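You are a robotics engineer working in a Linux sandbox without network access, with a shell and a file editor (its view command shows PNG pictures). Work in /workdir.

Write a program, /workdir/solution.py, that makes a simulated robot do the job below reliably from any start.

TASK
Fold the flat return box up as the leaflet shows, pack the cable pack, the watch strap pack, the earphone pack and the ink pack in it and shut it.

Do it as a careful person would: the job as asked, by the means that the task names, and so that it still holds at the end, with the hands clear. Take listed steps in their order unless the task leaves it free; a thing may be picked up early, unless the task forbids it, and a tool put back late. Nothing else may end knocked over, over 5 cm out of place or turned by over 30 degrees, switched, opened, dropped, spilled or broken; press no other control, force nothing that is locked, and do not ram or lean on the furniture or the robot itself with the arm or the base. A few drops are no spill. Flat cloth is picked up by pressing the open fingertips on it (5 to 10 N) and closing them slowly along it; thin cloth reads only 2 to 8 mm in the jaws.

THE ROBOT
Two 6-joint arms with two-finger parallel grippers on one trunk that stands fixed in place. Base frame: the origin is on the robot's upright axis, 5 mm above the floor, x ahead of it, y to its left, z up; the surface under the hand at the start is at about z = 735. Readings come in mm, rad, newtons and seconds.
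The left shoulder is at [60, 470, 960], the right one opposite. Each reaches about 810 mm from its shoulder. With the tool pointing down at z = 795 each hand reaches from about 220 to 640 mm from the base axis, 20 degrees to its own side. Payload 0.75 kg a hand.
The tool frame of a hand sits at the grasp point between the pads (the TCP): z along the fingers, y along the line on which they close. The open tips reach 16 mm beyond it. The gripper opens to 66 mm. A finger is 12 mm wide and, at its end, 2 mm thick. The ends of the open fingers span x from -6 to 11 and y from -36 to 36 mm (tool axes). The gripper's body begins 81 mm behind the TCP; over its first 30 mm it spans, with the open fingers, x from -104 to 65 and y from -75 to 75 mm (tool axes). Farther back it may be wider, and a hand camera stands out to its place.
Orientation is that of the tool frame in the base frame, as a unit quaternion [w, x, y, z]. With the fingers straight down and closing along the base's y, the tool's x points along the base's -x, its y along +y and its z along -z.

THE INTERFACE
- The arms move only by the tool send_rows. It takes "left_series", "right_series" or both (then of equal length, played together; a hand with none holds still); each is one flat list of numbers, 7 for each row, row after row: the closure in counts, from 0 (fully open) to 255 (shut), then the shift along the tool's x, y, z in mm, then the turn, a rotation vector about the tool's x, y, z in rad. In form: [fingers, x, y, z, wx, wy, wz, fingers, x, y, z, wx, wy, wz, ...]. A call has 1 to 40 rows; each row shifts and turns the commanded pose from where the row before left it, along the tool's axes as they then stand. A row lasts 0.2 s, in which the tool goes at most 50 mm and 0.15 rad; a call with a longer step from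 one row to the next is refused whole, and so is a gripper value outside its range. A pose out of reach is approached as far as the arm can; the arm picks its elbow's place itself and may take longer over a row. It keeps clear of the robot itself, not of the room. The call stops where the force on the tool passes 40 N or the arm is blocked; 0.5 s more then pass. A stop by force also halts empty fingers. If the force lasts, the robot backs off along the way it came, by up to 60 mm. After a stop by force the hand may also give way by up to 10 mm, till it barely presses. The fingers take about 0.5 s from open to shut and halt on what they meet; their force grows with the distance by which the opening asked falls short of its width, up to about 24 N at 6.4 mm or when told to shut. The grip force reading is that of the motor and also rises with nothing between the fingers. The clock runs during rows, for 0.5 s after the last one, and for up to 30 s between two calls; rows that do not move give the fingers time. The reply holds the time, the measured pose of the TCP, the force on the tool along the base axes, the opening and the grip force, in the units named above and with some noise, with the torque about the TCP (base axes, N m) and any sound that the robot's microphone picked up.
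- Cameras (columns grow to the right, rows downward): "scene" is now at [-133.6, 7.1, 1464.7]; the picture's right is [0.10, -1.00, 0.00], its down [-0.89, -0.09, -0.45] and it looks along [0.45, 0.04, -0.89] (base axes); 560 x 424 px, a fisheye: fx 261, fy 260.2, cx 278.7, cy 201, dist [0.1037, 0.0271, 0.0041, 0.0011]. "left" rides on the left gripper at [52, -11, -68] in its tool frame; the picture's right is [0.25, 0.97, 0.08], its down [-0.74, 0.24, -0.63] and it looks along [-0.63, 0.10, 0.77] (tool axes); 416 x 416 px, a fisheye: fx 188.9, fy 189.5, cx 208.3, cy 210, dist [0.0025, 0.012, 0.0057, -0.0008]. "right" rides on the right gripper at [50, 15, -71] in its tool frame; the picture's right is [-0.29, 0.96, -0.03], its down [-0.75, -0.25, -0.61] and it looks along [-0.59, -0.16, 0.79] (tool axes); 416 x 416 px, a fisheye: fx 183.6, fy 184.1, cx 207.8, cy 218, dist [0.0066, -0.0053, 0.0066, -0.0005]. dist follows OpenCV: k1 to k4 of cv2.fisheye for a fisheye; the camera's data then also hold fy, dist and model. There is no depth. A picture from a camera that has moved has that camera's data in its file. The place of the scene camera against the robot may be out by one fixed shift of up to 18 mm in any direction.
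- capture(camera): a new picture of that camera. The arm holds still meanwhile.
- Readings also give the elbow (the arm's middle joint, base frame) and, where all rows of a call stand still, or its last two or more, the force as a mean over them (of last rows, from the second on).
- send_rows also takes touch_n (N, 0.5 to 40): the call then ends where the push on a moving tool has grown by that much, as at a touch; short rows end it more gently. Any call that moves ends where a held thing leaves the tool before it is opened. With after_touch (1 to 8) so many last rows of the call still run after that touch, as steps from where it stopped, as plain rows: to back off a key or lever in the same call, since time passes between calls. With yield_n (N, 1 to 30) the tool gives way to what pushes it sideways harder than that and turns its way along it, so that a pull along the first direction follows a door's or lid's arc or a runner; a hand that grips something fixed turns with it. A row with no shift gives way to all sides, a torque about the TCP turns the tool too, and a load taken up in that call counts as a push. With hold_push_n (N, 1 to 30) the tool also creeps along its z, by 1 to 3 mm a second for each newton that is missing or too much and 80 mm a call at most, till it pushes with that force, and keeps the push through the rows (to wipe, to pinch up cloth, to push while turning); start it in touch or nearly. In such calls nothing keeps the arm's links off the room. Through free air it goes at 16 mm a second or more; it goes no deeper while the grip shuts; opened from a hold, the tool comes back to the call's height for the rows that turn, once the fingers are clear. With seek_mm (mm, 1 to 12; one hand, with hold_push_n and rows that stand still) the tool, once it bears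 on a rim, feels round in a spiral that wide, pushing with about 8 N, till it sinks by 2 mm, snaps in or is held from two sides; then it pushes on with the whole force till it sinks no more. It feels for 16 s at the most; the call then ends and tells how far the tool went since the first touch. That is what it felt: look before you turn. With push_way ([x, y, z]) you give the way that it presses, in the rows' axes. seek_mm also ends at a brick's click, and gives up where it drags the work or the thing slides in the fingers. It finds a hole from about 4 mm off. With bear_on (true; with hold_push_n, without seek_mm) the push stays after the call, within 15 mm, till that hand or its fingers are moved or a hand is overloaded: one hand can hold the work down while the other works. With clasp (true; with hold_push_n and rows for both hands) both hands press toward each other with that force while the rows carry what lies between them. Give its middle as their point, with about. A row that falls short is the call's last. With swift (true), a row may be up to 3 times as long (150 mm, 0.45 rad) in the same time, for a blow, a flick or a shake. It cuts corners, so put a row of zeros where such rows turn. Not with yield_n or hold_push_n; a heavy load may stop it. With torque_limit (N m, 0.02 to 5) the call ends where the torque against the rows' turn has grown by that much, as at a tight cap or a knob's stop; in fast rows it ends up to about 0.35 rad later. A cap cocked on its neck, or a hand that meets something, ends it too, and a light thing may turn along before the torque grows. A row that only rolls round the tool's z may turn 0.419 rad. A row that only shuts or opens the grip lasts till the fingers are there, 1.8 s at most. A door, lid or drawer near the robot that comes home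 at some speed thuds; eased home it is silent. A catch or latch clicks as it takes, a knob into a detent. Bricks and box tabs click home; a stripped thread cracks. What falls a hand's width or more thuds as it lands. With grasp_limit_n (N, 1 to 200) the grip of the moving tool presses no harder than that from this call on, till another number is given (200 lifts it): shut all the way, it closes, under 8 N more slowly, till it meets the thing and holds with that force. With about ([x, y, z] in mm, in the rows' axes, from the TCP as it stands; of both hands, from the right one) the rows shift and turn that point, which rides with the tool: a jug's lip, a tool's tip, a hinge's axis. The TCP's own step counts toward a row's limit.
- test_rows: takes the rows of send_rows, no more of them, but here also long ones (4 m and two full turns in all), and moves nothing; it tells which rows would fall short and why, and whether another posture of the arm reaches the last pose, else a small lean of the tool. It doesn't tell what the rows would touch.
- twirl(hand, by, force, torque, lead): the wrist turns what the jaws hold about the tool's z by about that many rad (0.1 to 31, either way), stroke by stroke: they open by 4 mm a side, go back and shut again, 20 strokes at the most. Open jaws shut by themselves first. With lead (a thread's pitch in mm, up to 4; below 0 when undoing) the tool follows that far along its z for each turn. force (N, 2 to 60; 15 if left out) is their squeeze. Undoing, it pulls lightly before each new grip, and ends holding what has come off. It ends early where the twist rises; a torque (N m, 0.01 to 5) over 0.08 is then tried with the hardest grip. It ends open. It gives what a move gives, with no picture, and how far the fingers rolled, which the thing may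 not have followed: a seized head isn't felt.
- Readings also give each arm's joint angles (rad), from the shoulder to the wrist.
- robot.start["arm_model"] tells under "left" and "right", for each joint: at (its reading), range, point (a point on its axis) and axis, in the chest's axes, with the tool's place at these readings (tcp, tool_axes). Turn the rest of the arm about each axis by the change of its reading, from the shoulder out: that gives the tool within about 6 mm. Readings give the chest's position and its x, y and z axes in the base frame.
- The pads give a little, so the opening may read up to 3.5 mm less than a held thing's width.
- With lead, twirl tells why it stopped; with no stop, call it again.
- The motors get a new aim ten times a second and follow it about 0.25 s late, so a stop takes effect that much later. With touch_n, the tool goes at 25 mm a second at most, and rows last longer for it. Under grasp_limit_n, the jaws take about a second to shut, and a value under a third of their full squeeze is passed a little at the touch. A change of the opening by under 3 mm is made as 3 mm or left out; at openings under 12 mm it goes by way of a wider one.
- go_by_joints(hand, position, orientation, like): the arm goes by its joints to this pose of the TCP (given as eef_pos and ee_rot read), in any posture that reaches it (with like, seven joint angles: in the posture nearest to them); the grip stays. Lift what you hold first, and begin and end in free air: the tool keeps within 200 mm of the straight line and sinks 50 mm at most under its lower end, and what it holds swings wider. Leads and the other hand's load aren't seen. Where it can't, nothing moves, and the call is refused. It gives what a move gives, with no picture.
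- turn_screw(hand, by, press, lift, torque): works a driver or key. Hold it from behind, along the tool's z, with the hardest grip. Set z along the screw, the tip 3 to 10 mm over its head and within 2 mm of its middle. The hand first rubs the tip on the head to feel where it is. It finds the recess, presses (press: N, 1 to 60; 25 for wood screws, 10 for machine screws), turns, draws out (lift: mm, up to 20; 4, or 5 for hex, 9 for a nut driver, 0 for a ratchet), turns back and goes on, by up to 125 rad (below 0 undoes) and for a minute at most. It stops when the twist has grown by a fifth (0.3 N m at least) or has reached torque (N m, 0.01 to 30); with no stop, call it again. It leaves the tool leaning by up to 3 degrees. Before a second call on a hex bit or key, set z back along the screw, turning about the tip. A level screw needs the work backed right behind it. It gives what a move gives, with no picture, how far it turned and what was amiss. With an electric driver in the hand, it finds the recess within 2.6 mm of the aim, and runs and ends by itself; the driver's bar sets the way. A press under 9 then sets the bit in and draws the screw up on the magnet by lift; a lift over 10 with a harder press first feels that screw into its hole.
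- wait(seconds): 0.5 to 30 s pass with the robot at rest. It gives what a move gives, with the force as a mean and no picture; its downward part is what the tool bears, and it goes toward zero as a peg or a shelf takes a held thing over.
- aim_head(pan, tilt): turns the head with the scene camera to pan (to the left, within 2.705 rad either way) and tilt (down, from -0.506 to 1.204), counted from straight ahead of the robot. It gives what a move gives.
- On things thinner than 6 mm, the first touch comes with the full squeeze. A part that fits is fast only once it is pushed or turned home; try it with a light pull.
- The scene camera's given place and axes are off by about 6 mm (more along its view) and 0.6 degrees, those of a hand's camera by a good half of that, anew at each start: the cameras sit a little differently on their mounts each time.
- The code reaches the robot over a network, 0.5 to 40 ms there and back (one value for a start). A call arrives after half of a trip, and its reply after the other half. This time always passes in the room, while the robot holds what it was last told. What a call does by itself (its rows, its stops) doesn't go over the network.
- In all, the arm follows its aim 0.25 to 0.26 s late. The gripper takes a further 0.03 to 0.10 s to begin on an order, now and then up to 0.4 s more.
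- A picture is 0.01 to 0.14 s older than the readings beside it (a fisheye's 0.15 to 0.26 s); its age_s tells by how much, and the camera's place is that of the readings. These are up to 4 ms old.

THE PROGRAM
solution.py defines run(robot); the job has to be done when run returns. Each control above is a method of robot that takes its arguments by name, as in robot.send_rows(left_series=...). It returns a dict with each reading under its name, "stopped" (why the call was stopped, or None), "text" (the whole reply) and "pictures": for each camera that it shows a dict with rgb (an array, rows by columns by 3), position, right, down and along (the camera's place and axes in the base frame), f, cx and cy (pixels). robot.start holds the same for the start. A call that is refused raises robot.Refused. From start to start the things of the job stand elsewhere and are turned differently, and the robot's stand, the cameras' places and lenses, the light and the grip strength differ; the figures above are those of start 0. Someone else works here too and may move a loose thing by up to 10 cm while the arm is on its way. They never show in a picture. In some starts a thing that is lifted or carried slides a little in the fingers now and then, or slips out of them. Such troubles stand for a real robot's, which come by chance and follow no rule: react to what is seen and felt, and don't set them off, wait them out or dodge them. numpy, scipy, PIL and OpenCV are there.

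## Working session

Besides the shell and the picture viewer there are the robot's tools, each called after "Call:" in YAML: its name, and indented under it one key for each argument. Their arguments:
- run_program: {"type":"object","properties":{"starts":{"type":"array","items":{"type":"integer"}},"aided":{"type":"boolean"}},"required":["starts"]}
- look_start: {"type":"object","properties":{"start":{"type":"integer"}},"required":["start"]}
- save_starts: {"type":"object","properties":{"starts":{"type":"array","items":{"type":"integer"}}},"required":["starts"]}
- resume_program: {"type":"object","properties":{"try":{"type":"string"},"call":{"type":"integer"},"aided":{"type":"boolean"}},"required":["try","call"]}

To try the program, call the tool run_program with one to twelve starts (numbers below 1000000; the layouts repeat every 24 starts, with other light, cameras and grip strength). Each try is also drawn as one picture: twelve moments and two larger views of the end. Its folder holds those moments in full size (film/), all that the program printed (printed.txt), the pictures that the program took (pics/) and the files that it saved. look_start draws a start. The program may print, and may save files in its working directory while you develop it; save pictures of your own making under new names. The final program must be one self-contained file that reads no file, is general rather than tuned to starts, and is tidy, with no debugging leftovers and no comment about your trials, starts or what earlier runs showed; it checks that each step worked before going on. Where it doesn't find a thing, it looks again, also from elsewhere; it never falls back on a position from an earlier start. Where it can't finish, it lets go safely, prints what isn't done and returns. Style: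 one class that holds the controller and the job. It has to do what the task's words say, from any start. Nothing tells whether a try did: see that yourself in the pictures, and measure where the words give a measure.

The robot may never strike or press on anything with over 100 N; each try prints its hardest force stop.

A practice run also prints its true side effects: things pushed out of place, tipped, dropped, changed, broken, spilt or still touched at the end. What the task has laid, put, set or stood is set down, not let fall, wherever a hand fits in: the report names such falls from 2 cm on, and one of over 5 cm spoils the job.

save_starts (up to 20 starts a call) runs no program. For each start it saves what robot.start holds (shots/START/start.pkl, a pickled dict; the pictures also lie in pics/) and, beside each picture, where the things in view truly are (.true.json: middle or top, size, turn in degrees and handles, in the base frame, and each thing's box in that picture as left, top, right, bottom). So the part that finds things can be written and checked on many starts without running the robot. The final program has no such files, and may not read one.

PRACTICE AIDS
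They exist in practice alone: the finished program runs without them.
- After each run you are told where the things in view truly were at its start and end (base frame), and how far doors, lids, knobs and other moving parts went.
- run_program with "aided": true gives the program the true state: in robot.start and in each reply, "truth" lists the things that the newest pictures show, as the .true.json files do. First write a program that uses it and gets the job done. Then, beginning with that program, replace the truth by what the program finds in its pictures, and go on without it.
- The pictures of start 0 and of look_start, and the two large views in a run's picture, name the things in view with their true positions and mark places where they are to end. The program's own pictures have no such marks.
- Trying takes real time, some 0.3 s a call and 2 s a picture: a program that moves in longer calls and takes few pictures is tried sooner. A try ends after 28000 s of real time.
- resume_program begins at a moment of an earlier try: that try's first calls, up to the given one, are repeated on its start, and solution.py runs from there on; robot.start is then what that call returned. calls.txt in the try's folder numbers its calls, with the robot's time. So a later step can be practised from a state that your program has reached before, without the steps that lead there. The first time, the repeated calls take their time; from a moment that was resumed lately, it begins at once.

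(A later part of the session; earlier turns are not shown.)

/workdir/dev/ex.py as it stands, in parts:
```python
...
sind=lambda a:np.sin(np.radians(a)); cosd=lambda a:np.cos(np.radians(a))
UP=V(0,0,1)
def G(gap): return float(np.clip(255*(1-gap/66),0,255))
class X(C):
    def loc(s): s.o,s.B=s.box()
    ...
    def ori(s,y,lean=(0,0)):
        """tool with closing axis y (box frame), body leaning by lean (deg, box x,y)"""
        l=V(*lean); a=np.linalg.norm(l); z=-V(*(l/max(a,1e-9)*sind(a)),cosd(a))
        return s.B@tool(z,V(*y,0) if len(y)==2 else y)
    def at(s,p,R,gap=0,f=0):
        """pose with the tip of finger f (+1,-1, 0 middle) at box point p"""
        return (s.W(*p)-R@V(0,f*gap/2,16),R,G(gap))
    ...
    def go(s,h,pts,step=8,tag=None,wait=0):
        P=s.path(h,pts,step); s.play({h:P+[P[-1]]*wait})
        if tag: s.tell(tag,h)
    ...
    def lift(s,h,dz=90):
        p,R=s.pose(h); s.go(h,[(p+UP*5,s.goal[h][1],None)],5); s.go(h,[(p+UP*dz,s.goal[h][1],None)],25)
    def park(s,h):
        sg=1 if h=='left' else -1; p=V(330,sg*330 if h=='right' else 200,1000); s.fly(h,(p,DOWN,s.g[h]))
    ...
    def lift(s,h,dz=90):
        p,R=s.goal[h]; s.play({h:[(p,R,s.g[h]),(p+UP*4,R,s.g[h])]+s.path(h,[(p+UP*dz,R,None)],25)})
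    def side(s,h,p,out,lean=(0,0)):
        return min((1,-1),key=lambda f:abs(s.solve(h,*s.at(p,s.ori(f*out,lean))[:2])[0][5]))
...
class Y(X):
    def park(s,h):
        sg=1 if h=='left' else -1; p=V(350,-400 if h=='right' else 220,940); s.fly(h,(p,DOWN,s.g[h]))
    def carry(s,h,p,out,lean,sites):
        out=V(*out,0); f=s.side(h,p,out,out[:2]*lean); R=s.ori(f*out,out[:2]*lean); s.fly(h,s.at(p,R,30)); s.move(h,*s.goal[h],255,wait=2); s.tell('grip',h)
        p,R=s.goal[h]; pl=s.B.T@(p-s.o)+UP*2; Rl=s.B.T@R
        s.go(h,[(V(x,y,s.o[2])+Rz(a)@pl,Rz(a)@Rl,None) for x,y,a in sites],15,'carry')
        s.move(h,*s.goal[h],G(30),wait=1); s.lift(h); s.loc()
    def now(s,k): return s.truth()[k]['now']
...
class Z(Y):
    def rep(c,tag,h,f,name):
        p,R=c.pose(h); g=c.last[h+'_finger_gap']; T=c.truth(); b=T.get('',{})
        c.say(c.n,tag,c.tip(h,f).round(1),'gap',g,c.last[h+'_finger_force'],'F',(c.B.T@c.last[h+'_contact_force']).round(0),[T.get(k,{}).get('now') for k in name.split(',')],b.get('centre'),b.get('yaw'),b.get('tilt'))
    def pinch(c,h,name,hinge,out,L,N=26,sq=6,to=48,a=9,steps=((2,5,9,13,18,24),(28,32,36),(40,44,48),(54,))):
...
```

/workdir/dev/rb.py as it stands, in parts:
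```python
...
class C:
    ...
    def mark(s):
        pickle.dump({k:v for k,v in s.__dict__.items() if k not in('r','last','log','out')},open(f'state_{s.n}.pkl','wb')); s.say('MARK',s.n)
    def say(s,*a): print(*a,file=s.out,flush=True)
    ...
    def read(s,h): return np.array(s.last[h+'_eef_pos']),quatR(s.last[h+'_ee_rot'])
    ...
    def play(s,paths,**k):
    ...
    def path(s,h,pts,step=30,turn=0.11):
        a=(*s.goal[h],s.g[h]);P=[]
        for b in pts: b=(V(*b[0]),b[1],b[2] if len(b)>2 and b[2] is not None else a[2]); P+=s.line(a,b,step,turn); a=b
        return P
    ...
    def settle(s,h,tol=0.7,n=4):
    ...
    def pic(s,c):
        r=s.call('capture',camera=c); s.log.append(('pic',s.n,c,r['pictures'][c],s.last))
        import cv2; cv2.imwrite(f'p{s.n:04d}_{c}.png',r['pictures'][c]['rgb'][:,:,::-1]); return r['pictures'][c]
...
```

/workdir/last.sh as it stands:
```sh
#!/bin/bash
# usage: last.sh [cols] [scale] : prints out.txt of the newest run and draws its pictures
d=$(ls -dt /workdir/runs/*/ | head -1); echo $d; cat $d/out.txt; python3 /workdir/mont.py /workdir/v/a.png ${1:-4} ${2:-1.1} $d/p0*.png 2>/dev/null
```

View /workdir/start0/pics/000_scene.png

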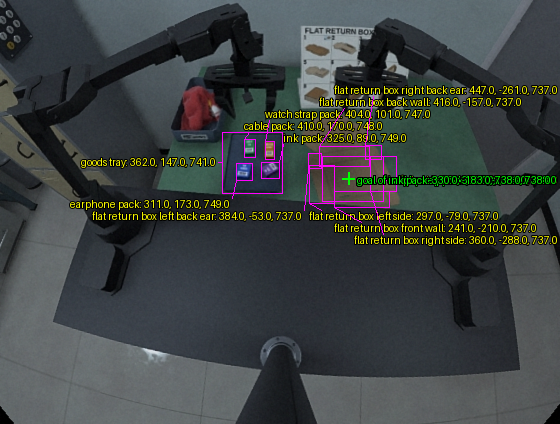

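```bash
cd /workdir && ls v runs start0 start0/pics shots/4 shots/4/pics; cat runs/040_start4/out.txt; cat dev/flatfit.py dev/geo.py truth.py mont.py; cat shots/4/pics/*scene.true.json | head -c 5000
```

```text
runs:
003_start0
004_start4
004_start9
005_start4
006_start4
007_start4
008_start4
009_start4
010_start4
011_start4
012_start4
013_start4
014_start4
015_start4
016_start4
017_start4
018_start4
019_start4
020_start4
021_start4
022_start4
023_start4
024_start4
025_start4
026_start4
027_start4
028_start4
029_start4
030_start4
031_start4
032_start4
033_start4
034_start4
035_start4
036_start4
037_start4
038_start4
039_start4
040_start4

shots/4:
pics
start.pkl

shots/4/pics:
000_left.json
000_left.png
000_left.true.json
000_right.json
000_right.png
000_right.true.json
000_scene.json
000_scene.png
000_scene.true.json

start0:
pics

start0/pics:
000_left.json
000_left.png
000_right.json
000_right.png
000_scene.json
000_scene.png

v:
a.png
b.png
13 in [127.8  20.    0.7] gap 54.0 0.2 F [ 3. -2.  2.] [-0.0] [315.0, -116.0, 736.0] -90.0 0
14 press [130.4  19.4  -0.2] gap 53.8 0.0 F [ 3. -1.  9.] [0.2] [316.0, -115.0, 736.0] -90.0 0
15 close [129.9  19.6  -0.4] gap 52.6 16.3 F [ 7. -1. 23.] [-0.0] [316.0, -115.0, 736.0] -90.0 0
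16 24 [125.6  19.5  17.9] gap 51.2 11.7 F [11. -3. 26.] [23.8] [316.0, -114.0, 736.0] -90.0 0
17 36 [121.1  19.6  25.7] gap 50.4 8.3 F [10. -1. 26.] [35.6] [316.0, -114.0, 736.0] -90.0 0
18 48 [114.5  19.5  33. ] gap 48.7 5.9 F [11. -1. 30.] [48.1] [316.0, -114.0, 736.0] -90.0 0
19 open [130.   21.3  18.8] gap 54.9 0.1 F [-3.  3. -2.] [21.5] [316.0, -111.0, 736.0] -90.0 0
MARK 19
20 near [124.9  19.6   5.9] gap 22.1 0.1 F [ 1. -2.  2.] [21.5] [316.0, -111.0, 736.0] -90.0 0
23 under [110.2  21.    2. ] gap 22.1 0.1 F [ 1. -2.  2.] [21.5] [316.0, -111.0, 736.0] -90.0 0
   >> stopped in row 1 (right hand): the force on the tool passed its limit at 40 N (the readings are from after the stop); the commanded pose is now the measured one
24 shut [103.4  22.4   9.6] gap 9.5 1.7 F [-0. -0.  1.] [26.2] [317.0, -106.0, 738.0] -90.0 1
26 grip [111.9  22.8  18.8] gap 2.0 33.3 F [ 1. -1. -2.] [48.5] [317.0, -106.0, 736.0] -89.0 0
27 90 [94.5 22.3 24.5] gap 2.0 33.3 F [ 2. -3.  3.] [89.9] [317.0, -104.0, 736.0] -90.0 0
29 site [85.5 23.8 24.6] gap 2.0 33.0 F [-3. -1. -2.] [88.8] [413.0, -300.0, 736.0] -179.0 0
30 to [67.5 24.7 17.2] gap 2.0 32.9 F [ 2. -1.  8.] [138.5] [412.0, -302.0, 736.0] -180.0 0
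MARK 30
31 pivot [63.7 25.6  9.3] gap 30.8 0.3 F [-3. -2. -2.] [73.5] [445.0, -303.0, 736.0] 179.0 0
32 flat [62.6 24.1  2.5] gap 30.8 0.1 F [-3. -1. -3.] [70.3] [445.0, -303.0, 736.0] 179.0 0
33 flat [67.1 27.1  0.5] gap 30.8 0.1 F [-0. -1.  0.] [70.3] [445.0, -303.0, 736.0] 179.0 0
36 end [87.2 25.6 91.8] gap 30.8 0.1 F [ 1.  0. -2.] [70.3] [445.0, -303.0, 736.0] 179.0 0
42 in [-128.    20.    -0.4] gap 53.8 0.2 F [-7. -1. -2.] [0.1] [442.0, -303.0, 736.0] 180.0 0
43 press [-130.4   21.7   -1.1] gap 53.8 0.0 F [-10.  -1.  11.] [0.4] [441.0, -304.0, 736.0] 180.0 0
44 close [-127.9   21.9   -0.9] gap 52.6 13.2 F [-8. -1. 19.] [0.6] [439.0, -303.0, 736.0] 179.0 0
45 24 [-121.1   23.    17.4] gap 50.4 7.3 F [-12.  -1.  25.] [24.4] [436.0, -303.0, 736.0] 179.0 0
46 36 [-116.8   22.6   25.7] gap 49.6 3.9 F [-8. -1. 25.] [36.3] [436.0, -303.0, 736.0] 179.0 0
47 48 [-110.    22.9   33.3] gap 48.2 0.0 F [-7. -0. 22.] [48.3] [436.0, -303.0, 736.0] 179.0 0
48 open [-128.3   19.6   17.7] gap 55.7 0.5 F [4. 2. 3.] [20.0] [438.0, -302.0, 736.0] 179.0 0
MARK 48
unreachable right [ 573.01 -324.48  771.42] 138.6 [ 0.24  1.22  0.04  0.1   2.19 -1.33]
unreachable right [ 575.56 -324.51  770.47] 42.2 [ 0.23  1.22  0.04  0.11  2.13 -1.35]
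unreachable right [ 578.11 -324.54  769.51] 102.9 [ 0.23  1.22  0.04  0.13  2.2  -1.35]
unreachable right [ 580.66 -324.57  768.56] 128.7 [ 0.22  1.22  0.04  0.15  2.22 -1.35]
unreachable right [ 576.32 -324.52  763.19] 127.7 [ 0.22  1.22  0.04  0.15  2.22 -1.35]
unreachable right [ 571.98 -324.47  757.83] 125.4 [ 0.22  1.22  0.04  0.16  2.22 -1.34]
from kin import *; from geo import *
from scipy.ndimage import map_coordinates
HALF=[(0,-165),(32,-165),(34,-167.5),(62,-167.5),(64,-165),(81.5,-165),(84,-121),(84,-116),(88,-116),(90,-116),(90,-123.5),(120,-123.5),(129.5,-108),(129.5,-67),(131.5,-66),(131.5,66),(130.5,67),(130.5,100),(120,119),(90,119),(90,116),(82,120),(92,125),(102,135),(112,150),(118.5,163),(118.5,224),(83,237),(82,243),(75,244),(65,281),(0,281)]
def samples(half,step=5):
    P=[];N=[];I=[]
    for sg in(1,-1):
        for k,(a,b) in enumerate(zip(half[:-1],half[1:])):
            a=V(*a);b=V(*b);L=np.linalg.norm(b-a)
            if L<9: continue
            n=V(b[1]-a[1],a[0]-b[0])/L
            for t in np.linspace(2.5/L,1-2.5/L,max(2,int(L/step))): P.append(np.r_[(a+t*(b-a))*V(sg,1),0]);N.append(np.r_[n*V(sg,1),0]);I.append((k,t))
    return np.array(P),np.array(N),np.array(I)
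def feat(p):
    im=cv2.GaussianBlur(p['rgb'].astype(np.float32),(0,0),0.7)
    return np.log((im[...,0]+4)/(im[...,1]+4)),im.max(2)
def fit(p,R,t,P,N,ranges=(25,14,8,4,3,3)):
    F,L=feat(p); R0,t0=R,t
    for rg in ranges:
        X=P.copy(); X[:,2]=np.where(((t-P)*N).sum(1)>0,0,3)
        uv=projc(p,(X-t)@R); T=projc(p,(X+np.cross([0,0,1],N)-t)@R)-uv; n=np.c_[T[:,1],-T[:,0]]; n/=np.linalg.norm(n,axis=1)[:,None]
        sc=((projc(p,(X+N-t)@R)-uv)*n).sum(1); n*=np.sign(sc)[:,None]
        s=np.arange(-rg-2.5,rg+2.6,.5); g=uv[:,None]+s[None,:,None]*n[:,None]
        f=map_coordinates(F,[g[...,1],g[...,0]],order=1); l=map_coordinates(L,[g[...,1],g[...,0]],order=1)
        a,b=f[:,:-10],f[:,10:]; ok=(a>0.05)&(b<-0.15)&(l[:,:-10]>40)&(l[:,10:]>35)
        d=(f[:,3:-7]-f[:,7:-3])*ok; k=d.argmax(1); i=np.arange(len(k)); good=d[i,k]>0.1
        w=np.array([f[i,k+j] for j in range(11)]).T; w=np.clip(w[:,:-1]-w[:,1:],0,9)**2+1e-9; off=s[k]+(w*(np.arange(10)*.5+.25)).sum(1)/w.sum(1)
        if good.sum()<20: return None
        J=np.array([((projc(p,(X-t-e[:3])@(rotv(e[3:]/200)@R))-uv)*n).sum(1)/.1 for e in np.eye(6)*.1]).T[good]; o=off[good]
        x=np.zeros(6); pr=np.r_[t-t0,logR(R@R0.T)*200]
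        for it in range(12):
            r=o-J@x; w=1/(1+(r/(0.4+rg*.7**it*.4))**2); Hs=J.T@(J*w[:,None])+np.eye(6)/15**2; x=np.linalg.solve(Hs,J.T@(w*o)-pr/15**2)
        t=t+x[:3]; R=rotv(x[3:]/200)@R
    return dict(R=R,t=t,good=good,r=o-J@x,sc=np.abs(sc[good]),H=Hs,uv=uv,w=w)
import numpy as np, cv2, json
from scipy.spatial.transform import Rotation as Rot
def loadpic(f):
    d=json.load(open(f[:-4]+'.json')); d={k:(np.array(v) if isinstance(v,list) else v) for k,v in d.items()}
    d['rgb']=cv2.imread(f)[:,:,::-1].copy(); return d
def camR(p):
    R=np.c_[p['right'],p['down'],p['along']]; u,_,v=np.linalg.svd(R); return u@v
def projc(p,X):
    r=np.hypot(X[...,0],X[...,1])+1e-9; t=np.arctan2(r,X[...,2]); k=p['dist']; t2=t*t
    d=t*(1+t2*(k[0]+t2*(k[1]+t2*(k[2]+t2*k[3]))))/r
    return np.stack([p['cx']+p['f']*d*X[...,0],p['cy']+p['fy']*d*X[...,1]],-1)
import json,pickle,numpy as np
def load(i):
    T={}
    for c in ['scene','left','right']:
        for t in json.load(open(f'/workdir/shots/{i}/pics/000_{c}.true.json'))['things']: T[t['name'].replace('flat return box','B').strip()]=t
    return T,pickle.load(open(f'/workdir/shots/{i}/start.pkl','rb'))
import sys,cv2,numpy as np
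def mont(files,cols,scale=1,crop=None,label=True):
    ims=[]
    for f in files:
        im=cv2.imread(f) if isinstance(f,str) else f
        if crop: im=im[crop[1]:crop[3],crop[0]:crop[2]]
        im=cv2.resize(im,None,fx=scale,fy=scale,interpolation=cv2.INTER_CUBIC)
        if label and isinstance(f,str): cv2.putText(im,f[-28:],(3,14),0,0.45,(0,255,255),1)
        ims.append(im)
    h=max(i.shape[0] for i in ims);w=max(i.shape[1] for i in ims)
    rows=(len(ims)+cols-1)//cols
    M=np.zeros((rows*h,cols*w,3),np.uint8)
    for k,i in enumerate(ims): M[k//cols*h:k//cols*h+i.shape[0],k%cols*w:k%cols*w+i.shape[1]]=i
    return M
if __name__=='__main__':
    cv2.imwrite(sys.argv[1],mont(sys.argv[4:],int(sys.argv[2]),float(sys.argv[3])))
{"time_s": 0.0, "things": [{"name": "flat return box", "centre": [315.0, -120.0, 736.0], "size": [173.0, 138.0, 3.0], "yaw": -89.0, "tilt": 0, "foot_top_z": [734.0, 737.0], "box": [204, 284, 273, 343]}, {"name": "cable pack", "centre": [302.0, 94.0, 747.0], "size": [38.0, 69.0, 17.0], "yaw": -144.0, "tilt": 0, "foot_top_z": [738.0, 755.0], "box": [155, 325, 184, 354]}, {"name": "flat return box inside", "top": [317.0, -120.0, 737.0], "size": [146.0, 101.0], "yaw": -89.0}, {"name": "watch strap pack", "centre": [304.0, 173.0, 747.0], "size": [32.0, 70.0, 18.0], "yaw": -143.0, "tilt": 0, "foot_top_z": [738.0, 756.0], "box": [128, 332, 157, 362]}, {"name": "earphone pack", "centre": [401.0, 96.0, 748.0], "size": [45.0, 54.0, 20.0], "yaw": 105.0, "tilt": 0, "foot_top_z": [738.0, 758.0], "box": [152, 298, 174, 323]}, {"name": "ink pack", "centre": [413.0, 186.0, 748.0], "size": [39.0, 53.0, 19.0], "yaw": 105.0, "tilt": 0, "foot_top_z": [738.0, 757.0], "box": [125, 305, 144, 328]}, {"name": "flat return box back wall", "centre": [407.0, -119.0, 736.0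], "moves": "turns", "axis": [0.01, -1.0, 0.0], "pivot": [384.0, -119.0, 736.0], "now": -0.0, "shut_open": [90.0, 0.0], "box": [201, 275, 255, 305]}, {"name": "flat return box right side", "centre": [317.0, -229.0, 736.0], "moves": "turns", "axis": [-1.0, -0.01, 0.0], "pivot": [316.0, -206.0, 736.0], "now": 0.0, "shut_open": [90.0, 0.0], "box": [256, 281, 287, 320]}, {"name": "flat return box front wall", "centre": [223.0, -121.0, 736.0], "moves": "turns", "axis": [-0.01, 1.0, 0.0], "pivot": [246.0, -121.0, 736.0], "now": -0.0, "shut_open": [90.0, 0.0], "box": [217, 319, 278, 352]}, {"name": "flat return box left side", "centre": [314.0, -11.0, 736.0], "moves": "turns", "axis": [1.0, 0.01, 0.0], "pivot": [314.0, -33.0, 736.0], "now": 0.0, "shut_open": [90.0, 0.0], "box": [191, 305, 218, 347]}, {"name": "flat return box wall top", "centre": [198.0, -122.0, 736.0], "moves": "turns", "axis": [-0.01, 1.0, 0.0], "pivot": [201.0, -122.0, 736.0], "now": -0.0, "shut_open": [90.0, 0.0]}, {"name": "flat return box right back ear", "centre": [408.0, -227.0, 736.0], "handles": [[427.0, -223.0, 736.0]], "moves": "turns", "axis": [0.01, -1.0, 0.0], "pivot": [383.0, -229.0, 736.0], "now": 0.0, "shut_open": [90.0, 0.0], "box": [251, 270, 267, 286]}, {"name": "flat return box right front ear", "centre": [223.0, -230.0, 736.0], "handles": [[200.0, -226.0, 736.0]], "moves": "turns", "axis": [-0.01, 1.0, 0.0], "pivot": [251.0, -231.0, 736.0], "now": -0.0, "shut_open": [90.0, 0.0], "box": [275, 314, 292, 328]}, {"name": "flat return box left back ear", "centre": [405.0, -10.0, 736.0], "handles": [[424.0, -18.0, 736.0]], "moves": "turns", "axis": [0.01, -1.0, 0.0], "pivot": [379.0, -9.0, 736.0], "now": 0.0, "shut_open": [90.0, 0.0], "box": [189, 292, 204, 310]}, {"name": "flat return box inner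 wall", "centre": [172.0, -122.0, 736.0], "handles": [[158.0, -122.0, 736.0]], "moves": "turns", "axis": [-0.01, 1.0, 0.0], "pivot": [194.0, -122.0, 736.0], "now": 0.0, "shut_open": [90.0, 0.0]}, {"name": "flat return box left front ear", "centre": [219.0, -12.0, 736.0], "handles": [[197.0, -22.0, 736.0]], "moves": "turns", "axis": [-0.01, 1.0, 0.0], "pivot": [248.0, -11.0, 736.0], "now": -0.0, "shut_open": [90.0, 0.0], "box": [203, 341, 221, 356]}]}
```

```bash
cd /workdir && cat >> dev/ex.py <<'EOF'
    def crimp(c,h,name,hinge,out,L,f,s0,s1,a,d1=None,N=20,sq=2.5,z0=3,pic=False,press=0):
        hinge=V(*hinge,0); out=V(*out,0); R=lambda t:c.ori(f*out,out[:2]*t); u=lambda a:V(cosd(a),sind(a))
        A=hinge-out*a+UP*3; E=lambda s,r=L:V(a,-1.5)+r*u(s)+1.5*u(s-90)
        d0=E(s0)[1] if d1 is None else d1
        def geo(s):
            e=E(s); D=np.linalg.norm(e); t=np.degrees(np.arctan2(e[1],e[0])-np.arcsin(min(1,d0/D))); g=np.sqrt(max(D*D-d0*d0,0))
            b=E(s,L-d0); tb=np.degrees(np.arctan2(b[1],b[0]))
            return (t,g) if s<90+tb else (tb,np.linalg.norm(b))
        PA=lambda t,n,g,ask,dz=0: (*c.at(A+UP*dz,R(-t),g,-f)[:2],G(ask),-UP*n)
        S=lambda s,n=N,q=sq:PA(geo(s)[0],n,geo(s)[1],geo(s)[1]-q)
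        t,g=geo(s0); g0=min(66,g+6); c.say('crimp',[(s,*np.round(geo(s))) for s in np.linspace(s0,s1,6)])
        p,RR=c.goal[h]; c.go(h,[(p+UP*3,RR,None),PA(t,0,g0,g0,4)[:3]],6); c.settle(h,1.5,1)
        c.play({h:[PA(t,0,g0,g0),PA(t,5,g0,g0),PA(t,12,g0,g0),PA(t,N,g0,g0)]}); c.rep('press',h,-f,name)
        ss=np.linspace(s0,s1,int((s1-s0)/6)+1)
        for part in np.array_split(ss,3): c.play({h:[S(s) for s in part]}); c.rep('%d'%part[-1],h,-f,name)
        if press: t,g=geo(s1); c.play({h:[PA(t-press,N,g,g)]*2}); c.rep('flat',h,f,name)
        if pic: c.pic(h)
        rest=max(.55*s1-5,s1-77); ss=np.linspace(s1,rest,int((s1-rest)/8)+1); t,g=geo(rest); g0=min(66,g+5)
        c.play({h:[S(s,N*.8,1) for s in ss[1:]]+[PA(t,8,g0,g0),PA(t,0,g0,g0)]}); c.rep('back',h,-f,name)
EOF
cat > solution.py <<'EOF'
import sys; sys.path.insert(0,'/workdir/dev')
from ex import *
def run(robot):
    c=Z(robot,state=('040_start4',19)); h='right'; c.pic('scene'); c.loc()
    a=(h,'right side',(86.5,20),(1,0),45); f=c.side(h,V(86.5,20,0),V(1,0,0))
    c.crimp(*a,f,21,85,20); c.loc()
    c.crimp(*a,f,42,125,28); c.loc()
    c.crimp(*a,f,64,166,47,d1=22,pic=True); c.loc(); c.lift(h); c.pic(h); c.mark()
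EOF
```

```text
(no output)
```

Call:
resume_program:
  try: "040_start4"
  call: 19
  aided: true

```text
start 4: the program ran to its end; ended at 66 s after 24 calls; force stops 0; side effects: none; picture: runs/041_start4/film.png
truly, at the start (base frame, mm): flat return box middle [315.0, -120.0, 736.0], turned -89.0 degrees; cable pack middle [302.0, 94.0, 747.0], turned -144.0 degrees; flat return box inside top [317.0, -120.0, 737.0], turned -89.0 degrees; watch strap pack middle [304.0, 173.0, 747.0], turned -143.0 degrees; earphone pack middle [401.0, 96.0, 748.0], turned 105.0 degrees; ink pack middle [413.0, 186.0, 748.0], turned 105.0 degrees; flat return box back wall middle [407.0, -119.0, 736.0], turned to -0.0 degrees (shut 90.0, open 0.0); flat return box right side middle [317.0, -229.0, 736.0], turned to 0.0 degrees (shut 90.0, open 0.0); flat return box front wall middle [223.0, -121.0, 736.0], turned to -0.0 degrees (shut 90.0, open 0.0); flat return box left side middle [314.0, -11.0, 736.0], turned to 0.0 degrees (shut 90.0, open 0.0); flat return box wall top middle [198.0, -122.0, 736.0], turned to -0.0 degrees (shut 90.0, open 0.0); flat return box right back ear middle [408.0, -227.0, 736.0], turned to 0.0 degrees (shut 90.0, open 0.0); flat return box right front ear middle [223.0, -230.0, 736.0], turned to -0.0 degrees (shut 90.0, open 0.0); flat return box left back ear middle [405.0, -10.0, 736.0], turned to 0.0 degrees (shut 90.0, open 0.0); flat return box inner wall middle [172.0, -122.0, 736.0], turned to 0.0 degrees (shut 90.0, open 0.0); flat return box left front ear middle [219.0, -12.0, 736.0], turned to -0.0 degrees (shut 90.0, open 0.0)
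truly, at the end (base frame, mm): flat return box middle [318.0, -97.0, 736.0], turned -90.0 degrees; cable pack middle [302.0, 94.0, 747.0], turned -144.0 degrees; flat return box inside top [320.0, -97.0, 737.0], turned -90.0 degrees; watch strap pack middle [304.0, 173.0, 747.0], turned -143.0 degrees; earphone pack middle [401.0, 96.0, 748.0], turned 105.0 degrees; ink pack middle [413.0, 186.0, 748.0], turned 105.0 degrees; flat return box right side middle [318.0, -191.0, 757.0], turned to 69.0 degrees (shut 90.0, open 0.0); flat return box right back ear middle [409.0, -192.0, 757.0], turned to -1.3 degrees (shut 90.0, open 0.0); flat return box right front ear middle [223.0, -192.0, 757.0], turned to -1.3 degrees (shut 90.0, open 0.0); flat return box back wall middle [410.0, -97.0, 736.0], turned to -0.0 degrees (shut 90.0, open 0.0); flat return box front wall middle [226.0, -96.0, 736.0], turned to 0.1 degrees (shut 90.0, open 0.0); flat return box wall top middle [200.0, -96.0, 736.0], turned to -0.0 degrees (shut 90.0, open 0.0); flat return box right lid wing middle [499.0, -196.0, 736.0], turned to 0.0 degrees (shut 90.0, open 0.0); flat return box lid middle [496.0, -97.0, 736.0], turned to 0.0 degrees (shut 90.0, open 0.0); flat return box inner wall middle [175.0, -96.0, 736.0], turned to -0.0 degrees (shut 90.0, open 0.0); flat return box left side middle [318.0, 13.0, 736.0], turned to 0.1 degrees (shut 90.0, open 0.0)
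truly, parts that move: flat return box back wall turns from 90 (shut) to 0 (open) degrees: -0 at the start, -0 to 0.1 on the way, -0 at the end; flat return box right side turns from 90 (shut) to 0 (open) degrees: 0 at the start, 0 to 136.2 on the way, 69 at the end; flat return box front wall turns from 90 (shut) to 0 (open) degrees: -0 at the start, -0 to 0.1 on the way, 0.1 at the end; flat return box left side turns from 90 (shut) to 0 (open) degrees: 0 at the start, 0 to 0.1 on the way, 0.1 at the end; flat return box wall top turns from 90 (shut) to 0 (open) degrees: -0 at the start, -0 to -0 on the way, -0 at the end; flat return box right back ear turns from 90 (shut) to 0 (open) degrees: 0 at the start, -1.5 to 0 on the way, -1.3 at the end; flat return box right front ear turns from 90 (shut) to 0 (open) degrees: -0 at the start, -1.4 to -0 on the way, -1.3 at the end; flat return box left back ear turns from 90 (shut) to 0 (open) degrees: 0 at the start, 0 to 0 on the way, 0 at the end
```

```bash
cd /workdir && ./last.sh 3 1.1 | sed 's/np.float64//g'
```

```text
/workdir/runs/041_start4/
crimp [((21.0), (0.0), (63.0)), ((33.8), (9.0), (61.0)), ((46.6), (17.0), (59.0)), ((59.400000000000006), (26.0), (56.0)), ((72.2), (35.0), (52.0)), ((85.0), (44.0), (48.0))]
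23 press [66.5 20.2  2. ] gap 65.8 0.0 F [-1.  4. 18.] [21.5] [316.0, -111.0, 736.0] -90.0 0
24 40 [67.7 19.5  2.3] gap 58.0 1.6 F [ 2. -2. 17.] [41.3] [316.0, -112.0, 736.0] -90.0 0
25 65 [69.  19.4  2.5] gap 51.0 0.2 F [ 5. -2. 22.] [66.2] [316.0, -112.0, 736.0] -90.0 0
26 85 [72.2 18.7  2.9] gap 41.7 0.0 F [ 9. -2. 27.] [86.8] [316.0, -112.0, 736.0] -90.0 0
27 back [69.4 19.8  4.2] gap 64.1 0.1 F [-2.  2. -2.] [43.1] [316.0, -110.0, 736.0] -90.0 0
crimp [((42.0), (0.0), (62.0)), ((58.6), (9.0), (58.0)), ((75.2), (17.0), (52.0)), ((91.80000000000001), (25.0), (44.0)), ((108.4), (32.0), (35.0)), ((125.0), (36.0), (24.0))]
30 press [60.3 18.9  2.1] gap 64.1 0.0 F [-2.  3. 22.] [43.1] [316.0, -110.0, 736.0] -90.0 0
31 67 [61.7 18.8  2.2] gap 51.5 0.1 F [ 5. -2. 20.] [64.7] [316.0, -111.0, 736.0] -90.0 0
32 99 [62.1 18.7  2.7] gap 36.1 0.2 F [ 5. -2. 22.] [97.1] [316.0, -111.0, 736.0] -90.0 0
33 125 [63.  18.6  2.7] gap 20.4 0.1 F [ 5. -2. 23.] [124.7] [316.0, -111.0, 736.0] -90.0 0
34 back [60.3 19.   2.4] gap 60.8 0.0 F [-3.  3. -2.] [61.6] [317.0, -109.0, 736.0] -90.0 0
crimp [((64.0), (13.0), (75.0)), ((84.4), (20.0), (65.0)), ((104.8), (26.0), (52.0)), ((125.19999999999999), (27.0), (39.0)), ((145.6), (24.0), (32.0)), ((166.0), (12.0), (26.0))]
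36 press [40.3 20.6  2.3] gap 64.4 0.1 F [ 4. -3. 28.] [61.6] [318.0, -99.0, 736.0] -90.0 0
37 94 [41.7 20.1  2.5] gap 54.9 0.0 F [ 3. -0. 19.] [80.5] [317.0, -99.0, 736.0] -90.0 0
38 130 [43.3 19.7  2.5] gap 33.9 0.1 F [ 4.  0. 25.] [111.2] [317.0, -100.0, 736.0] -90.0 0
39 166 [45.7 19.6  3.9] gap 24.9 4.4 F [ 3.  0. 20.] [136.2] [317.0, -100.0, 736.0] -90.0 0
41 back [40.6 19.9  2.6] gap 65.8 0.1 F [-3.  3. -1.] [69.0] [318.0, -97.0, 736.0] -90.0 0
MARK 43
```

```bash
cd /workdir && cat >> dev/ex.py <<'EOF'
    def crimp(c,h,name,hinge,out,L,f,s0,s1,a=None,cap=38,N=20,sq=2.5,pic=False,press=0):
        hinge=V(*hinge,0); out=V(*out,0); R=lambda t:c.ori(f*out,out[:2]*t); u=lambda a:V(cosd(a),sind(a))
        a=min(a or 99,63-L*cosd(s0)-1.5*sind(s0))
        A=hinge-out*a+UP*3; E=lambda s,r=L:V(a,-1.5)+r*u(s)+1.5*u(s-90)
        d0=E(s0)[1]
        def geo(s):
            e=E(s); t=np.degrees(np.arctan2(e[1],e[0])-np.arcsin(min(1,d0/np.linalg.norm(e))))
            b=E(s,.6*L); tb=np.degrees(np.arctan2(b[1],b[0]))
            t=min(cap,max(t,s-s0),tb if s>100 else 99) if s0>50 else min(cap,t if s<90 else 99)
            return t,(e@u(t) if s<90+t else e@u(s-90)/sind(s-t))
        PA=lambda t,n,g,ask,dz=0: (*c.at(A+UP*dz,R(-t),g,-f)[:2],G(ask),-UP*n)
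        S=lambda s,n=N,q=sq:PA(geo(s)[0],n,geo(s)[1],geo(s)[1]-q)
        t,g=geo(s0); g0=min(66,g+6); c.say('crimp',np.array([(s,*geo(s)) for s in np.linspace(s0,s1,7)]).round().tolist())
        p,RR=c.goal[h]; c.go(h,[(p+UP*3,RR,None),PA(t,0,g0,g0,4)[:3]],6); c.settle(h,1.5,1)
        c.play({h:[PA(t,0,g0,g0),PA(t,5,g0,g0),PA(t,12,g0,g0),PA(t,N,g0,g0)]}); c.rep('press',h,-f,name)
        ss=np.linspace(s0,s1,int((s1-s0)/6)+1)
        for part in np.array_split(ss,3): c.play({h:[S(s) for s in part]}); c.rep('%d'%part[-1],h,-f,name)
        if press: t,g=geo(s1); c.play({h:[PA(t-press,N,g,g)]*2}); c.rep('flat',h,f,name)
        if pic: c.pic(h)
        rest=max(.55*s1-5,s1-77); ss=np.linspace(s1,rest,int((s1-rest)/8)+1); t,g=geo(rest); g0=min(66,g+5)
        c.play({h:[S(s,N*.8,1) for s in ss[1:]]+[PA(t,8,g0,g0),PA(t,0,g0,g0)]}); c.rep('back',h,-f,name)
    def fold(c,h,name,hinge,out,L,to=165,press=0):
        a=(h,name,hinge,out,L); f=c.pinch(*a); c.loc(); assert c.now(name)>15
        c.crimp(*a,f,20,143); c.loc(); c.crimp(*a,f,73,to,L+3,press=press); c.loc(); c.lift(h); c.pic(h); c.mark()
EOF
cat > solution.py <<'EOF'
import sys; sys.path.insert(0,'/workdir/dev')
from ex import *
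def run(robot):
    c=Z(robot,state=('040_start4',19)); h='right'; c.pic('scene'); c.loc()
    a=(h,'right side',(86.5,20),(1,0),45); f=c.side(h,V(86.5,20,0),V(1,0,0))
    c.crimp(*a,f,20,143); c.loc()
    c.crimp(*a,f,73,165,48); c.loc(); c.lift(h); c.mark()
    c.carry(h,V(86.5,20,25),(1,0),0,[(330,-300,-90),(400,-330,0)]); c.pic('scene'); c.loc(); c.mark()
    c.fold(h,'left side',(-86.5,20),(-1,0),45)
    c.park(h); c.pic('scene'); c.mark()
EOF
```

```text
(no output)
```

Call:
resume_program:
  try: "040_start4"
  call: 19
  aided: true

```text
start 4: the program crashed; ended at 91 s after 32 calls; force stops 2, the hardest at 50 N; side effects: flat box is still touched; picture: runs/042_start4/film.png
truly, at the start (base frame, mm): flat return box middle [315.0, -120.0, 736.0], turned -89.0 degrees; cable pack middle [302.0, 94.0, 747.0], turned -144.0 degrees; flat return box inside top [317.0, -120.0, 737.0], turned -89.0 degrees; watch strap pack middle [304.0, 173.0, 747.0], turned -143.0 degrees; earphone pack middle [401.0, 96.0, 748.0], turned 105.0 degrees; ink pack middle [413.0, 186.0, 748.0], turned 105.0 degrees; flat return box back wall middle [407.0, -119.0, 736.0], turned to -0.0 degrees (shut 90.0, open 0.0); flat return box right side middle [317.0, -229.0, 736.0], turned to 0.0 degrees (shut 90.0, open 0.0); flat return box front wall middle [223.0, -121.0, 736.0], turned to -0.0 degrees (shut 90.0, open 0.0); flat return box left side middle [314.0, -11.0, 736.0], turned to 0.0 degrees (shut 90.0, open 0.0); flat return box wall top middle [198.0, -122.0, 736.0], turned to -0.0 degrees (shut 90.0, open 0.0); flat return box right back ear middle [408.0, -227.0, 736.0], turned to 0.0 degrees (shut 90.0, open 0.0); flat return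 box right front ear middle [223.0, -230.0, 736.0], turned to -0.0 degrees (shut 90.0, open 0.0); flat return box left back ear middle [405.0, -10.0, 736.0], turned to 0.0 degrees (shut 90.0, open 0.0); flat return box inner wall middle [172.0, -122.0, 736.0], turned to 0.0 degrees (shut 90.0, open 0.0); flat return box left front ear middle [219.0, -12.0, 736.0], turned to -0.0 degrees (shut 90.0, open 0.0)
truly, at the end (base frame, mm): flat return box middle [328.0, -278.0, 736.0], turned -84.0 degrees; cable pack middle [301.0, 99.0, 747.0], turned -144.0 degrees; flat return box inside top [329.0, -278.0, 737.0], turned -84.0 degrees; watch strap pack middle [304.0, 178.0, 747.0], turned -144.0 degrees; earphone pack middle [401.0, 101.0, 748.0], turned 104.0 degrees; ink pack middle [413.0, 190.0, 748.0], turned 104.0 degrees; flat return box left side middle [317.0, -169.0, 736.0], turned to 0.1 degrees (shut 90.0, open 0.0); flat return box left back ear middle [407.0, -160.0, 736.0], turned to 0.1 degrees (shut 90.0, open 0.0); flat return box left front ear middle [223.0, -179.0, 736.0], turned to 0.1 degrees (shut 90.0, open 0.0); flat return box back wall middle [419.0, -268.0, 736.0], turned to 0.0 degrees (shut 90.0, open 0.0); flat return box front wall middle [236.0, -287.0, 736.0], turned to 0.1 degrees (shut 90.0, open 0.0); flat return box left lid wing middle [498.0, -161.0, 736.0], turned to 0.1 degrees (shut 90.0, open 0.0); flat return box wall top middle [211.0, -290.0, 736.0], turned to 0.0 degrees (shut 90.0, open 0.0); flat return box lid middle [505.0, -260.0, 736.0], turned to -0.0 degrees (shut 90.0, open 0.0); flat return box inner wall middle [185.0, -292.0, 736.0], turned to -0.0 degrees (shut 90.0, open 0.0); flat return box right side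 middle [338.0, -377.0, 754.0], turned to 54.1 degrees (shut 90.0, open 0.0)
truly, parts that move: flat return box back wall turns from 90 (shut) to 0 (open) degrees: -0 at the start, -0 to 0.1 on the way, 0 at the end; flat return box right side turns from 90 (shut) to 0 (open) degrees: 0 at the start, 0 to 138.2 on the way, 54.1 at the end; flat return box front wall turns from 90 (shut) to 0 (open) degrees: -0 at the start, -0 to 0.1 on the way, 0.1 at the end; flat return box left side turns from 90 (shut) to 0 (open) degrees: 0 at the start, 0 to 0.2 on the way, 0.1 at the end; flat return box wall top turns from 90 (shut) to 0 (open) degrees: -0 at the start, -0 to -0 on the way, 0 at the end; flat return box right back ear turns from 90 (shut) to 0 (open) degrees: 0 at the start, -3.4 to 0 on the way, -1.2 at the end; flat return box right front ear turns from 90 (shut) to 0 (open) degrees: -0 at the start, -3.3 to -0 on the way, -1.2 at the end; flat return box left back ear turns from 90 (shut) to 0 (open) degrees: 0 at the start, 0 to 0.1 on the way, 0.1 at the end
Traceback (most recent call last):
  File "solution.py", line 9, in run
    c.fold(h,'left side',(-86.5,20),(-1,0),45)
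    ~~~~~~^^^^^^^^^^^^^^^^^^^^^^^^^^^^^^^^^^^^
  File "/workdir/dev/ex.py", line 222, in fold
    a=(h,name,hinge,out,L); f=c.pinch(*a); c.loc(); assert c.now(name)>15
                                                           ^^^^^^^^^^^^^^
AssertionError
```

```bash
cd /workdir && ./last.sh 3 1.1
```

```text
/workdir/runs/042_start4/
crimp [[20.0, 0.0, 63.0], [40.0, 14.0, 60.0], [61.0, 28.0, 56.0], [82.0, 38.0, 49.0], [102.0, 38.0, 36.0], [122.0, 38.0, 21.0], [143.0, 38.0, 13.0]]
23 press [66.2 19.9  2.1] gap 66.1 0.0 F [-1.  2. 16.] [21.5] [316.0, -111.0, 736.0] -90.0 0
24 56 [67.6 19.4  2.5] gap 54.0 0.1 F [ 4.  0. 19.] [59.1] [316.0, -112.0, 736.0] -90.0 0
25 99 [74.4 18.6  3.2] gap 37.8 19.9 F [12. -6. 30.] [62.2] [315.0, -98.0, 736.0] -90.0 0
   >> stopped in row 4 (right hand): the force on the tool passed its limit at 50 N (the readings are from after the stop); the commanded pose is now the measured one
26 143 [73.  18.6  7.7] gap 33.6 2.5 F [-2.  2. -0.] [65.0] [316.0, -96.0, 736.0] -90.0 0
   >> stopped in row 3 (right hand): the force on the tool passed its limit at 40 N (the readings are from after the stop); the commanded pose is now the measured one
27 back [67.2 18.4  3.7] gap 24.9 2.0 F [-4.  2. -1.] [89.8] [316.0, -93.0, 736.0] -90.0 0
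crimp [[73.0, 0.0, 63.0], [88.0, 15.0, 60.0], [104.0, 30.0, 55.0], [119.0, 32.0, 44.0], [134.0, 32.0, 36.0], [150.0, 28.0, 29.0], [165.0, 17.0, 23.0]]
30 press [37.8 20.5  2.1] gap 65.0 0.0 F [ 2.  1. 10.] [47.9] [318.0, -81.0, 736.0] -89.0 0
31 103 [39.9 19.9  2.4] gap 52.1 0.0 F [ 2.  1. 19.] [89.0] [318.0, -82.0, 736.0] -89.0 0
32 134 [42.6 19.   2.6] gap 31.9 0.1 F [ 1.  4. 22.] [113.8] [318.0, -82.0, 736.0] -89.0 0
33 165 [43.2 18.8  4.7] gap 22.1 5.2 F [ 1.  2. 22.] [138.2] [318.0, -82.0, 736.0] -89.0 0
34 back [38.4 18.9  2.6] gap 65.2 0.0 F [-3.  3. -2.] [70.1] [318.0, -80.0, 736.0] -89.0 0
MARK 35
37 grip err [-0.5  2.1  0.9] F [-0.1, 0.2, 1.1] gap 0.0 box [318.0, -80.0, 736.0] -89.0 0 rbe=-1 rfe=-1 rs=58
38 carry err [-0.2  4.6  1.1] F [-3.7, -1.8, 0.7] gap 0.0 box [326.0, -272.0, 736.0] -85.0 0 rbe=-1 rs=54
MARK 41
45 in [-129.6   19.6   -0.5] gap 54.0 0.2 F [-3.  3. -2.] [0.1] [326.0, -274.0, 736.0] -85.0 0
46 press [-131.5   20.    -0. ] gap 53.5 0.0 F [-4.  3. 12.] [0.1] [326.0, -274.0, 736.0] -85.0 0
47 close [-130.4   20.2   -0.1] gap 52.9 16.7 F [-11.   2.  30.] [0.0] [326.0, -274.0, 736.0] -85.0 0
48 24 [-120.5   18.5   15.9] gap 45.9 0.1 F [-8.  3. 18.] [0.0] [327.0, -277.0, 736.0] -84.0 0
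49 36 [-115.5   18.    23.5] gap 45.4 0.0 F [-9.  4. 21.] [0.0] [327.0, -279.0, 736.0] -84.0 0
50 48 [-109.5   17.8   30.5] gap 44.8 0.0 F [-9.  4. 22.] [0.0] [327.0, -279.0, 736.0] -84.0 0
51 open [-129.7   22.    18. ] gap 56.0 0.1 F [ 3. -2.  5.] [0.1] [328.0, -278.0, 736.0] -84.0 0
```

```bash
cd /workdir && python3 - <<'EOF'
s=open('dev/ex.py').read()
s=s.replace("t=min(cap,max(t,s-s0),tb if s>100 else 99) if s0>50 else min(cap,t if s<90 else 99)","t=min(cap,max(t,(s-s0)*.6),tb if s>100 else 99) if s0>55 else (t if s<=110 else np.interp(s,(110,160),(geo(110)[0],46)))")
s=s.replace("c.crimp(*a,f,20,143); c.loc(); c.crimp(*a,f,73,to,L+3,press=press); c.loc(); c.lift(h); c.pic(h); c.mark()","c.crimp(*a,f,20,86); c.loc(); c.crimp(*a,f,43,160); c.loc()\n        if to>165: c.crimp(*a,f,80,to,L+4,press=press); c.loc()\n        c.lift(h); c.pic(h); c.mark()")
s=s.replace("a=(h,name,hinge,out,L); f=c.pinch(*a); c.loc(); assert c.now(name)>15","a=(h,name,hinge,out,L)\n        for k in range(3):\n            f=c.pinch(*a); c.pic(h); c.pic('scene'); c.loc()\n            if c.now(name)>15: break\n        assert c.now(name)>15")
open('dev/ex.py','w').write(s)
EOF
cat > solution.py <<'EOF'
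import sys; sys.path.insert(0,'/workdir/dev')
from ex import *
def run(robot):
    c=Z(robot,state=('040_start4',19)); h='right'; c.pic('scene'); c.loc()
    a=(h,'right side',(86.5,20),(1,0),45); f=c.side(h,V(86.5,20,0),V(1,0,0))
    c.crimp(*a,f,20,86); c.loc()
    c.crimp(*a,f,43,160); c.loc(); c.lift(h); c.mark(); assert c.now(a[1])>70
    c.carry(h,V(90,20,25),(1,0),0,[(330,-300,-90),(400,-330,0)]); c.pic('scene'); c.loc(); c.mark()
    c.fold(h,'left side',(-86.5,20),(-1,0),45)
    c.park(h); c.pic('scene'); c.mark()
EOF
```

```text
(no output)
```

Call:
resume_program:
  try: "040_start4"
  call: 19
  aided: true

```text
start 4: the program ran to its end; ended at 115 s after 49 calls; force stops 1, the hardest at 44 N; side effects: none; picture: runs/043_start4/film.png
truly, at the start (base frame, mm): flat return box middle [315.0, -120.0, 736.0], turned -89.0 degrees; cable pack middle [302.0, 94.0, 747.0], turned -144.0 degrees; flat return box inside top [317.0, -120.0, 737.0], turned -89.0 degrees; watch strap pack middle [304.0, 173.0, 747.0], turned -143.0 degrees; earphone pack middle [401.0, 96.0, 748.0], turned 105.0 degrees; ink pack middle [413.0, 186.0, 748.0], turned 105.0 degrees; flat return box back wall middle [407.0, -119.0, 736.0], turned to -0.0 degrees (shut 90.0, open 0.0); flat return box right side middle [317.0, -229.0, 736.0], turned to 0.0 degrees (shut 90.0, open 0.0); flat return box front wall middle [223.0, -121.0, 736.0], turned to -0.0 degrees (shut 90.0, open 0.0); flat return box left side middle [314.0, -11.0, 736.0], turned to 0.0 degrees (shut 90.0, open 0.0); flat return box wall top middle [198.0, -122.0, 736.0], turned to -0.0 degrees (shut 90.0, open 0.0); flat return box right back ear middle [408.0, -227.0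, 736.0], turned to 0.0 degrees (shut 90.0, open 0.0); flat return box right front ear middle [223.0, -230.0, 736.0], turned to -0.0 degrees (shut 90.0, open 0.0); flat return box left back ear middle [405.0, -10.0, 736.0], turned to 0.0 degrees (shut 90.0, open 0.0); flat return box inner wall middle [172.0, -122.0, 736.0], turned to 0.0 degrees (shut 90.0, open 0.0); flat return box left front ear middle [219.0, -12.0, 736.0], turned to -0.0 degrees (shut 90.0, open 0.0)
truly, at the end (base frame, mm): flat return box middle [423.0, -327.0, 736.0], turned -1.0 degrees; cable pack middle [302.0, 94.0, 747.0], turned -144.0 degrees; flat return box inside top [423.0, -325.0, 737.0], turned -1.0 degrees; watch strap pack middle [304.0, 173.0, 747.0], turned -143.0 degrees; earphone pack middle [401.0, 96.0, 748.0], turned 105.0 degrees; ink pack middle [413.0, 186.0, 748.0], turned 105.0 degrees; flat return box left front ear middle [329.0, -420.0, 757.0], turned to -0.2 degrees (shut 90.0, open 0.0); flat return box left side middle [330.0, -326.0, 758.0], turned to 72.5 degrees (shut 90.0, open 0.0); flat return box front wall middle [422.0, -419.0, 736.0], turned to 0.1 degrees (shut 90.0, open 0.0); flat return box wall top middle [422.0, -445.0, 736.0], turned to 0.0 degrees (shut 90.0, open 0.0); flat return box inner wall middle [422.0, -470.0, 736.0], turned to -0.0 degrees (shut 90.0, open 0.0); flat return box right front ear middle [517.0, -422.0, 757.0], turned to -4.0 degrees (shut 90.0, open 0.0); flat return box left back ear middle [331.0, -235.0, 757.0], turned to -0.2 degrees (shut 90.0, open 0.0); flat return box right side middle [516.0, -328.0, 758.0], turned to 74.1 degrees (shut 90.0, open 0.0); flat return box back wall middle [424.0, -235.0,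 736.0], turned to 0.0 degrees (shut 90.0, open 0.0); flat return box right back ear middle [519.0, -237.0, 757.0], turned to -4.0 degrees (shut 90.0, open 0.0)
truly, parts that move: flat return box back wall turns from 90 (shut) to 0 (open) degrees: -0 at the start, -0 to 0.1 on the way, 0 at the end; flat return box right side turns from 90 (shut) to 0 (open) degrees: 0 at the start, 0 to 144.3 on the way, 74.1 at the end; flat return box front wall turns from 90 (shut) to 0 (open) degrees: -0 at the start, -0 to 0.3 on the way, 0.1 at the end; flat return box left side turns from 90 (shut) to 0 (open) degrees: 0 at the start, 0 to 138.2 on the way, 72.5 at the end; flat return box wall top turns from 90 (shut) to 0 (open) degrees: -0 at the start, -0 to -0 on the way, 0 at the end; flat return box right back ear turns from 90 (shut) to 0 (open) degrees: 0 at the start, -19.3 to 0 on the way, -4 at the end; flat return box right front ear turns from 90 (shut) to 0 (open) degrees: -0 at the start, -19.4 to -0 on the way, -4 at the end; flat return box left back ear turns from 90 (shut) to 0 (open) degrees: 0 at the start, -8.7 to 0.1 on the way, -0.2 at the end
```

```bash
cd /workdir && ./last.sh 3 1.1
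```

```text
/workdir/runs/043_start4/
crimp [[20.0, 0.0, 63.0], [31.0, 7.0, 62.0], [42.0, 15.0, 60.0], [53.0, 22.0, 58.0], [64.0, 30.0, 55.0], [75.0, 38.0, 52.0], [86.0, 46.0, 48.0]]
23 press [66.7 19.8  2.2] gap 65.8 0.0 F [-1.  3. 18.] [21.5] [316.0, -111.0, 736.0] -90.0 0
24 38 [68.  19.4  2.3] gap 58.5 2.7 F [ 2. -0. 18.] [38.7] [316.0, -112.0, 736.0] -90.0 0
25 62 [67.7 19.3  2.4] gap 52.9 0.0 F [ 4. -2. 22.] [63.2] [316.0, -112.0, 736.0] -90.0 0
26 86 [68.3 18.9  3.1] gap 44.8 3.2 F [ 4. -0. 24.] [87.1] [316.0, -112.0, 736.0] -90.0 0
27 back [67.2 19.7  3.8] gap 65.0 0.0 F [-4.  3. -3.] [41.1] [316.0, -111.0, 736.0] -90.0 0
crimp [[43.0, 0.0, 63.0], [62.0, 10.0, 57.0], [82.0, 20.0, 49.0], [102.0, 27.0, 39.0], [121.0, 34.0, 27.0], [140.0, 40.0, 19.0], [160.0, 46.0, 11.0]]
29 press [58.9 19.6  1.9] gap 65.0 0.0 F [-1.  1. 23.] [41.1] [316.0, -111.0, 736.0] -90.0 0
30 79 [59.6 19.5  2.4] gap 46.8 0.0 F [ 6. -2. 20.] [78.3] [316.0, -112.0, 736.0] -90.0 0
31 123 [60.9 19.1  2.6] gap 22.4 0.0 F [ 6. -2. 25.] [124.2] [316.0, -112.0, 736.0] -90.0 0
32 160 [65.9 19.2  2.7] gap 11.5 22.2 F [10. -4. 28.] [144.3] [316.0, -112.0, 736.0] -90.0 0
33 back [59.2 20.6  2.5] gap 53.5 0.1 F [-4.  3. -1.] [74.4] [317.0, -106.0, 736.0] -89.0 0
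MARK 34
36 grip err [-0.5  0.7  0.8] F [-1.1, 1.5, 9.4] gap 2.0 box [317.0, -108.0, 736.0] -90.0 0 rbe=-4 rfe=-4 rs=89
37 carry err [-1.1  0.8 -1.4] F [-3.6, -1.2, 2.2] gap 1.7 box [402.0, -327.0, 736.0] -1.0 0 rbe=-4 rfe=-4 rs=89
MARK 40
43 in [-127.5   21.2    0.7] gap 53.8 0.1 F [-3. -1.  1.] [0.0] [408.0, -327.0, 736.0] 0.0 0
44 press [-131.2   21.6   -0.2] gap 53.5 0.0 F [-5. -1. 15.] [0.0] [408.0, -327.0, 736.0] 0.0 0
45 close [-130.4   21.6   -0.3] gap 52.9 16.2 F [-11.  -2.  28.] [-0.0] [408.0, -327.0, 736.0] 0.0 0
46 24 [-126.4   22.    17.8] gap 51.5 12.0 F [-10.  -1.  26.] [24.0] [408.0, -328.0, 736.0] 0.0 0
47 36 [-121.7   22.    26.1] gap 50.4 8.6 F [-11.  -1.  31.] [36.4] [408.0, -328.0, 736.0] 0.0 0
48 48 [-114.9   21.8   33.5] gap 49.0 8.7 F [-11.  -0.  33.] [49.2] [409.0, -328.0, 736.0] 0.0 0
49 open [-128.9   22.6   17.7] gap 55.7 0.0 F [ 3.  1. -0.] [21.9] [412.0, -327.0, 736.0] 0.0 0
crimp [[20.0, 0.0, 63.0], [31.0, 7.0, 62.0], [42.0, 15.0, 60.0], [53.0, 22.0, 58.0], [64.0, 30.0, 55.0], [75.0, 38.0, 52.0], [86.0, 46.0, 48.0]]
53 press [-66.3  20.3   1.9] gap 65.5 0.0 F [-0. -1. 24.] [21.9] [412.0, -327.0, 736.0] 0.0 0
54 38 [-67.3  20.5   2.4] gap 58.2 1.8 F [-3. -1. 21.] [40.9] [411.0, -327.0, 736.0] 0.0 0
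55 62 [-67.6  20.6   2.5] gap 52.1 0.1 F [-3. -0. 21.] [64.7] [411.0, -327.0, 736.0] 0.0 0
56 86 [-72.   19.6   2.7] gap 43.1 0.1 F [-7. -1. 24.] [86.2] [411.0, -327.0, 736.0] 0.0 0
57 back [-67.4  21.3   3.4] gap 65.0 0.0 F [ 1.  1. -3.] [45.1] [415.0, -327.0, 736.0] -1.0 0
crimp [[43.0, 0.0, 63.0], [62.0, 10.0, 57.0], [82.0, 20.0, 49.0], [102.0, 27.0, 39.0], [121.0, 34.0, 27.0], [140.0, 40.0, 19.0], [160.0, 46.0, 11.0]]
60 press [-59.4  17.8   1.9] gap 64.7 0.1 F [-3. -1. 26.] [45.1] [415.0, -327.0, 736.0] -1.0 0
61 79 [-60.8  18.1   2.3] gap 46.8 0.1 F [-6. -3. 23.] [77.4] [414.0, -327.0, 736.0] -1.0 0
62 123 [-61.4  18.2   2.7] gap 21.6 0.1 F [-6. -2. 25.] [124.3] [414.0, -327.0, 736.0] -1.0 0
   >> stopped in row 6 (right hand): the force on the tool passed its limit at 44 N (the readings are from after the stop); the commanded pose is now the measured one
63 160 [-69.1  18.2   6.2] gap 9.0 2.7 F [3. 1. 4.] [138.2] [415.0, -327.0, 736.0] -1.0 0
64 back [-57.4  17.7   2.9] gap 53.5 0.1 F [ 4.  2. -2.] [72.5] [423.0, -327.0, 736.0] -1.0 0
MARK 66
MARK 68
```

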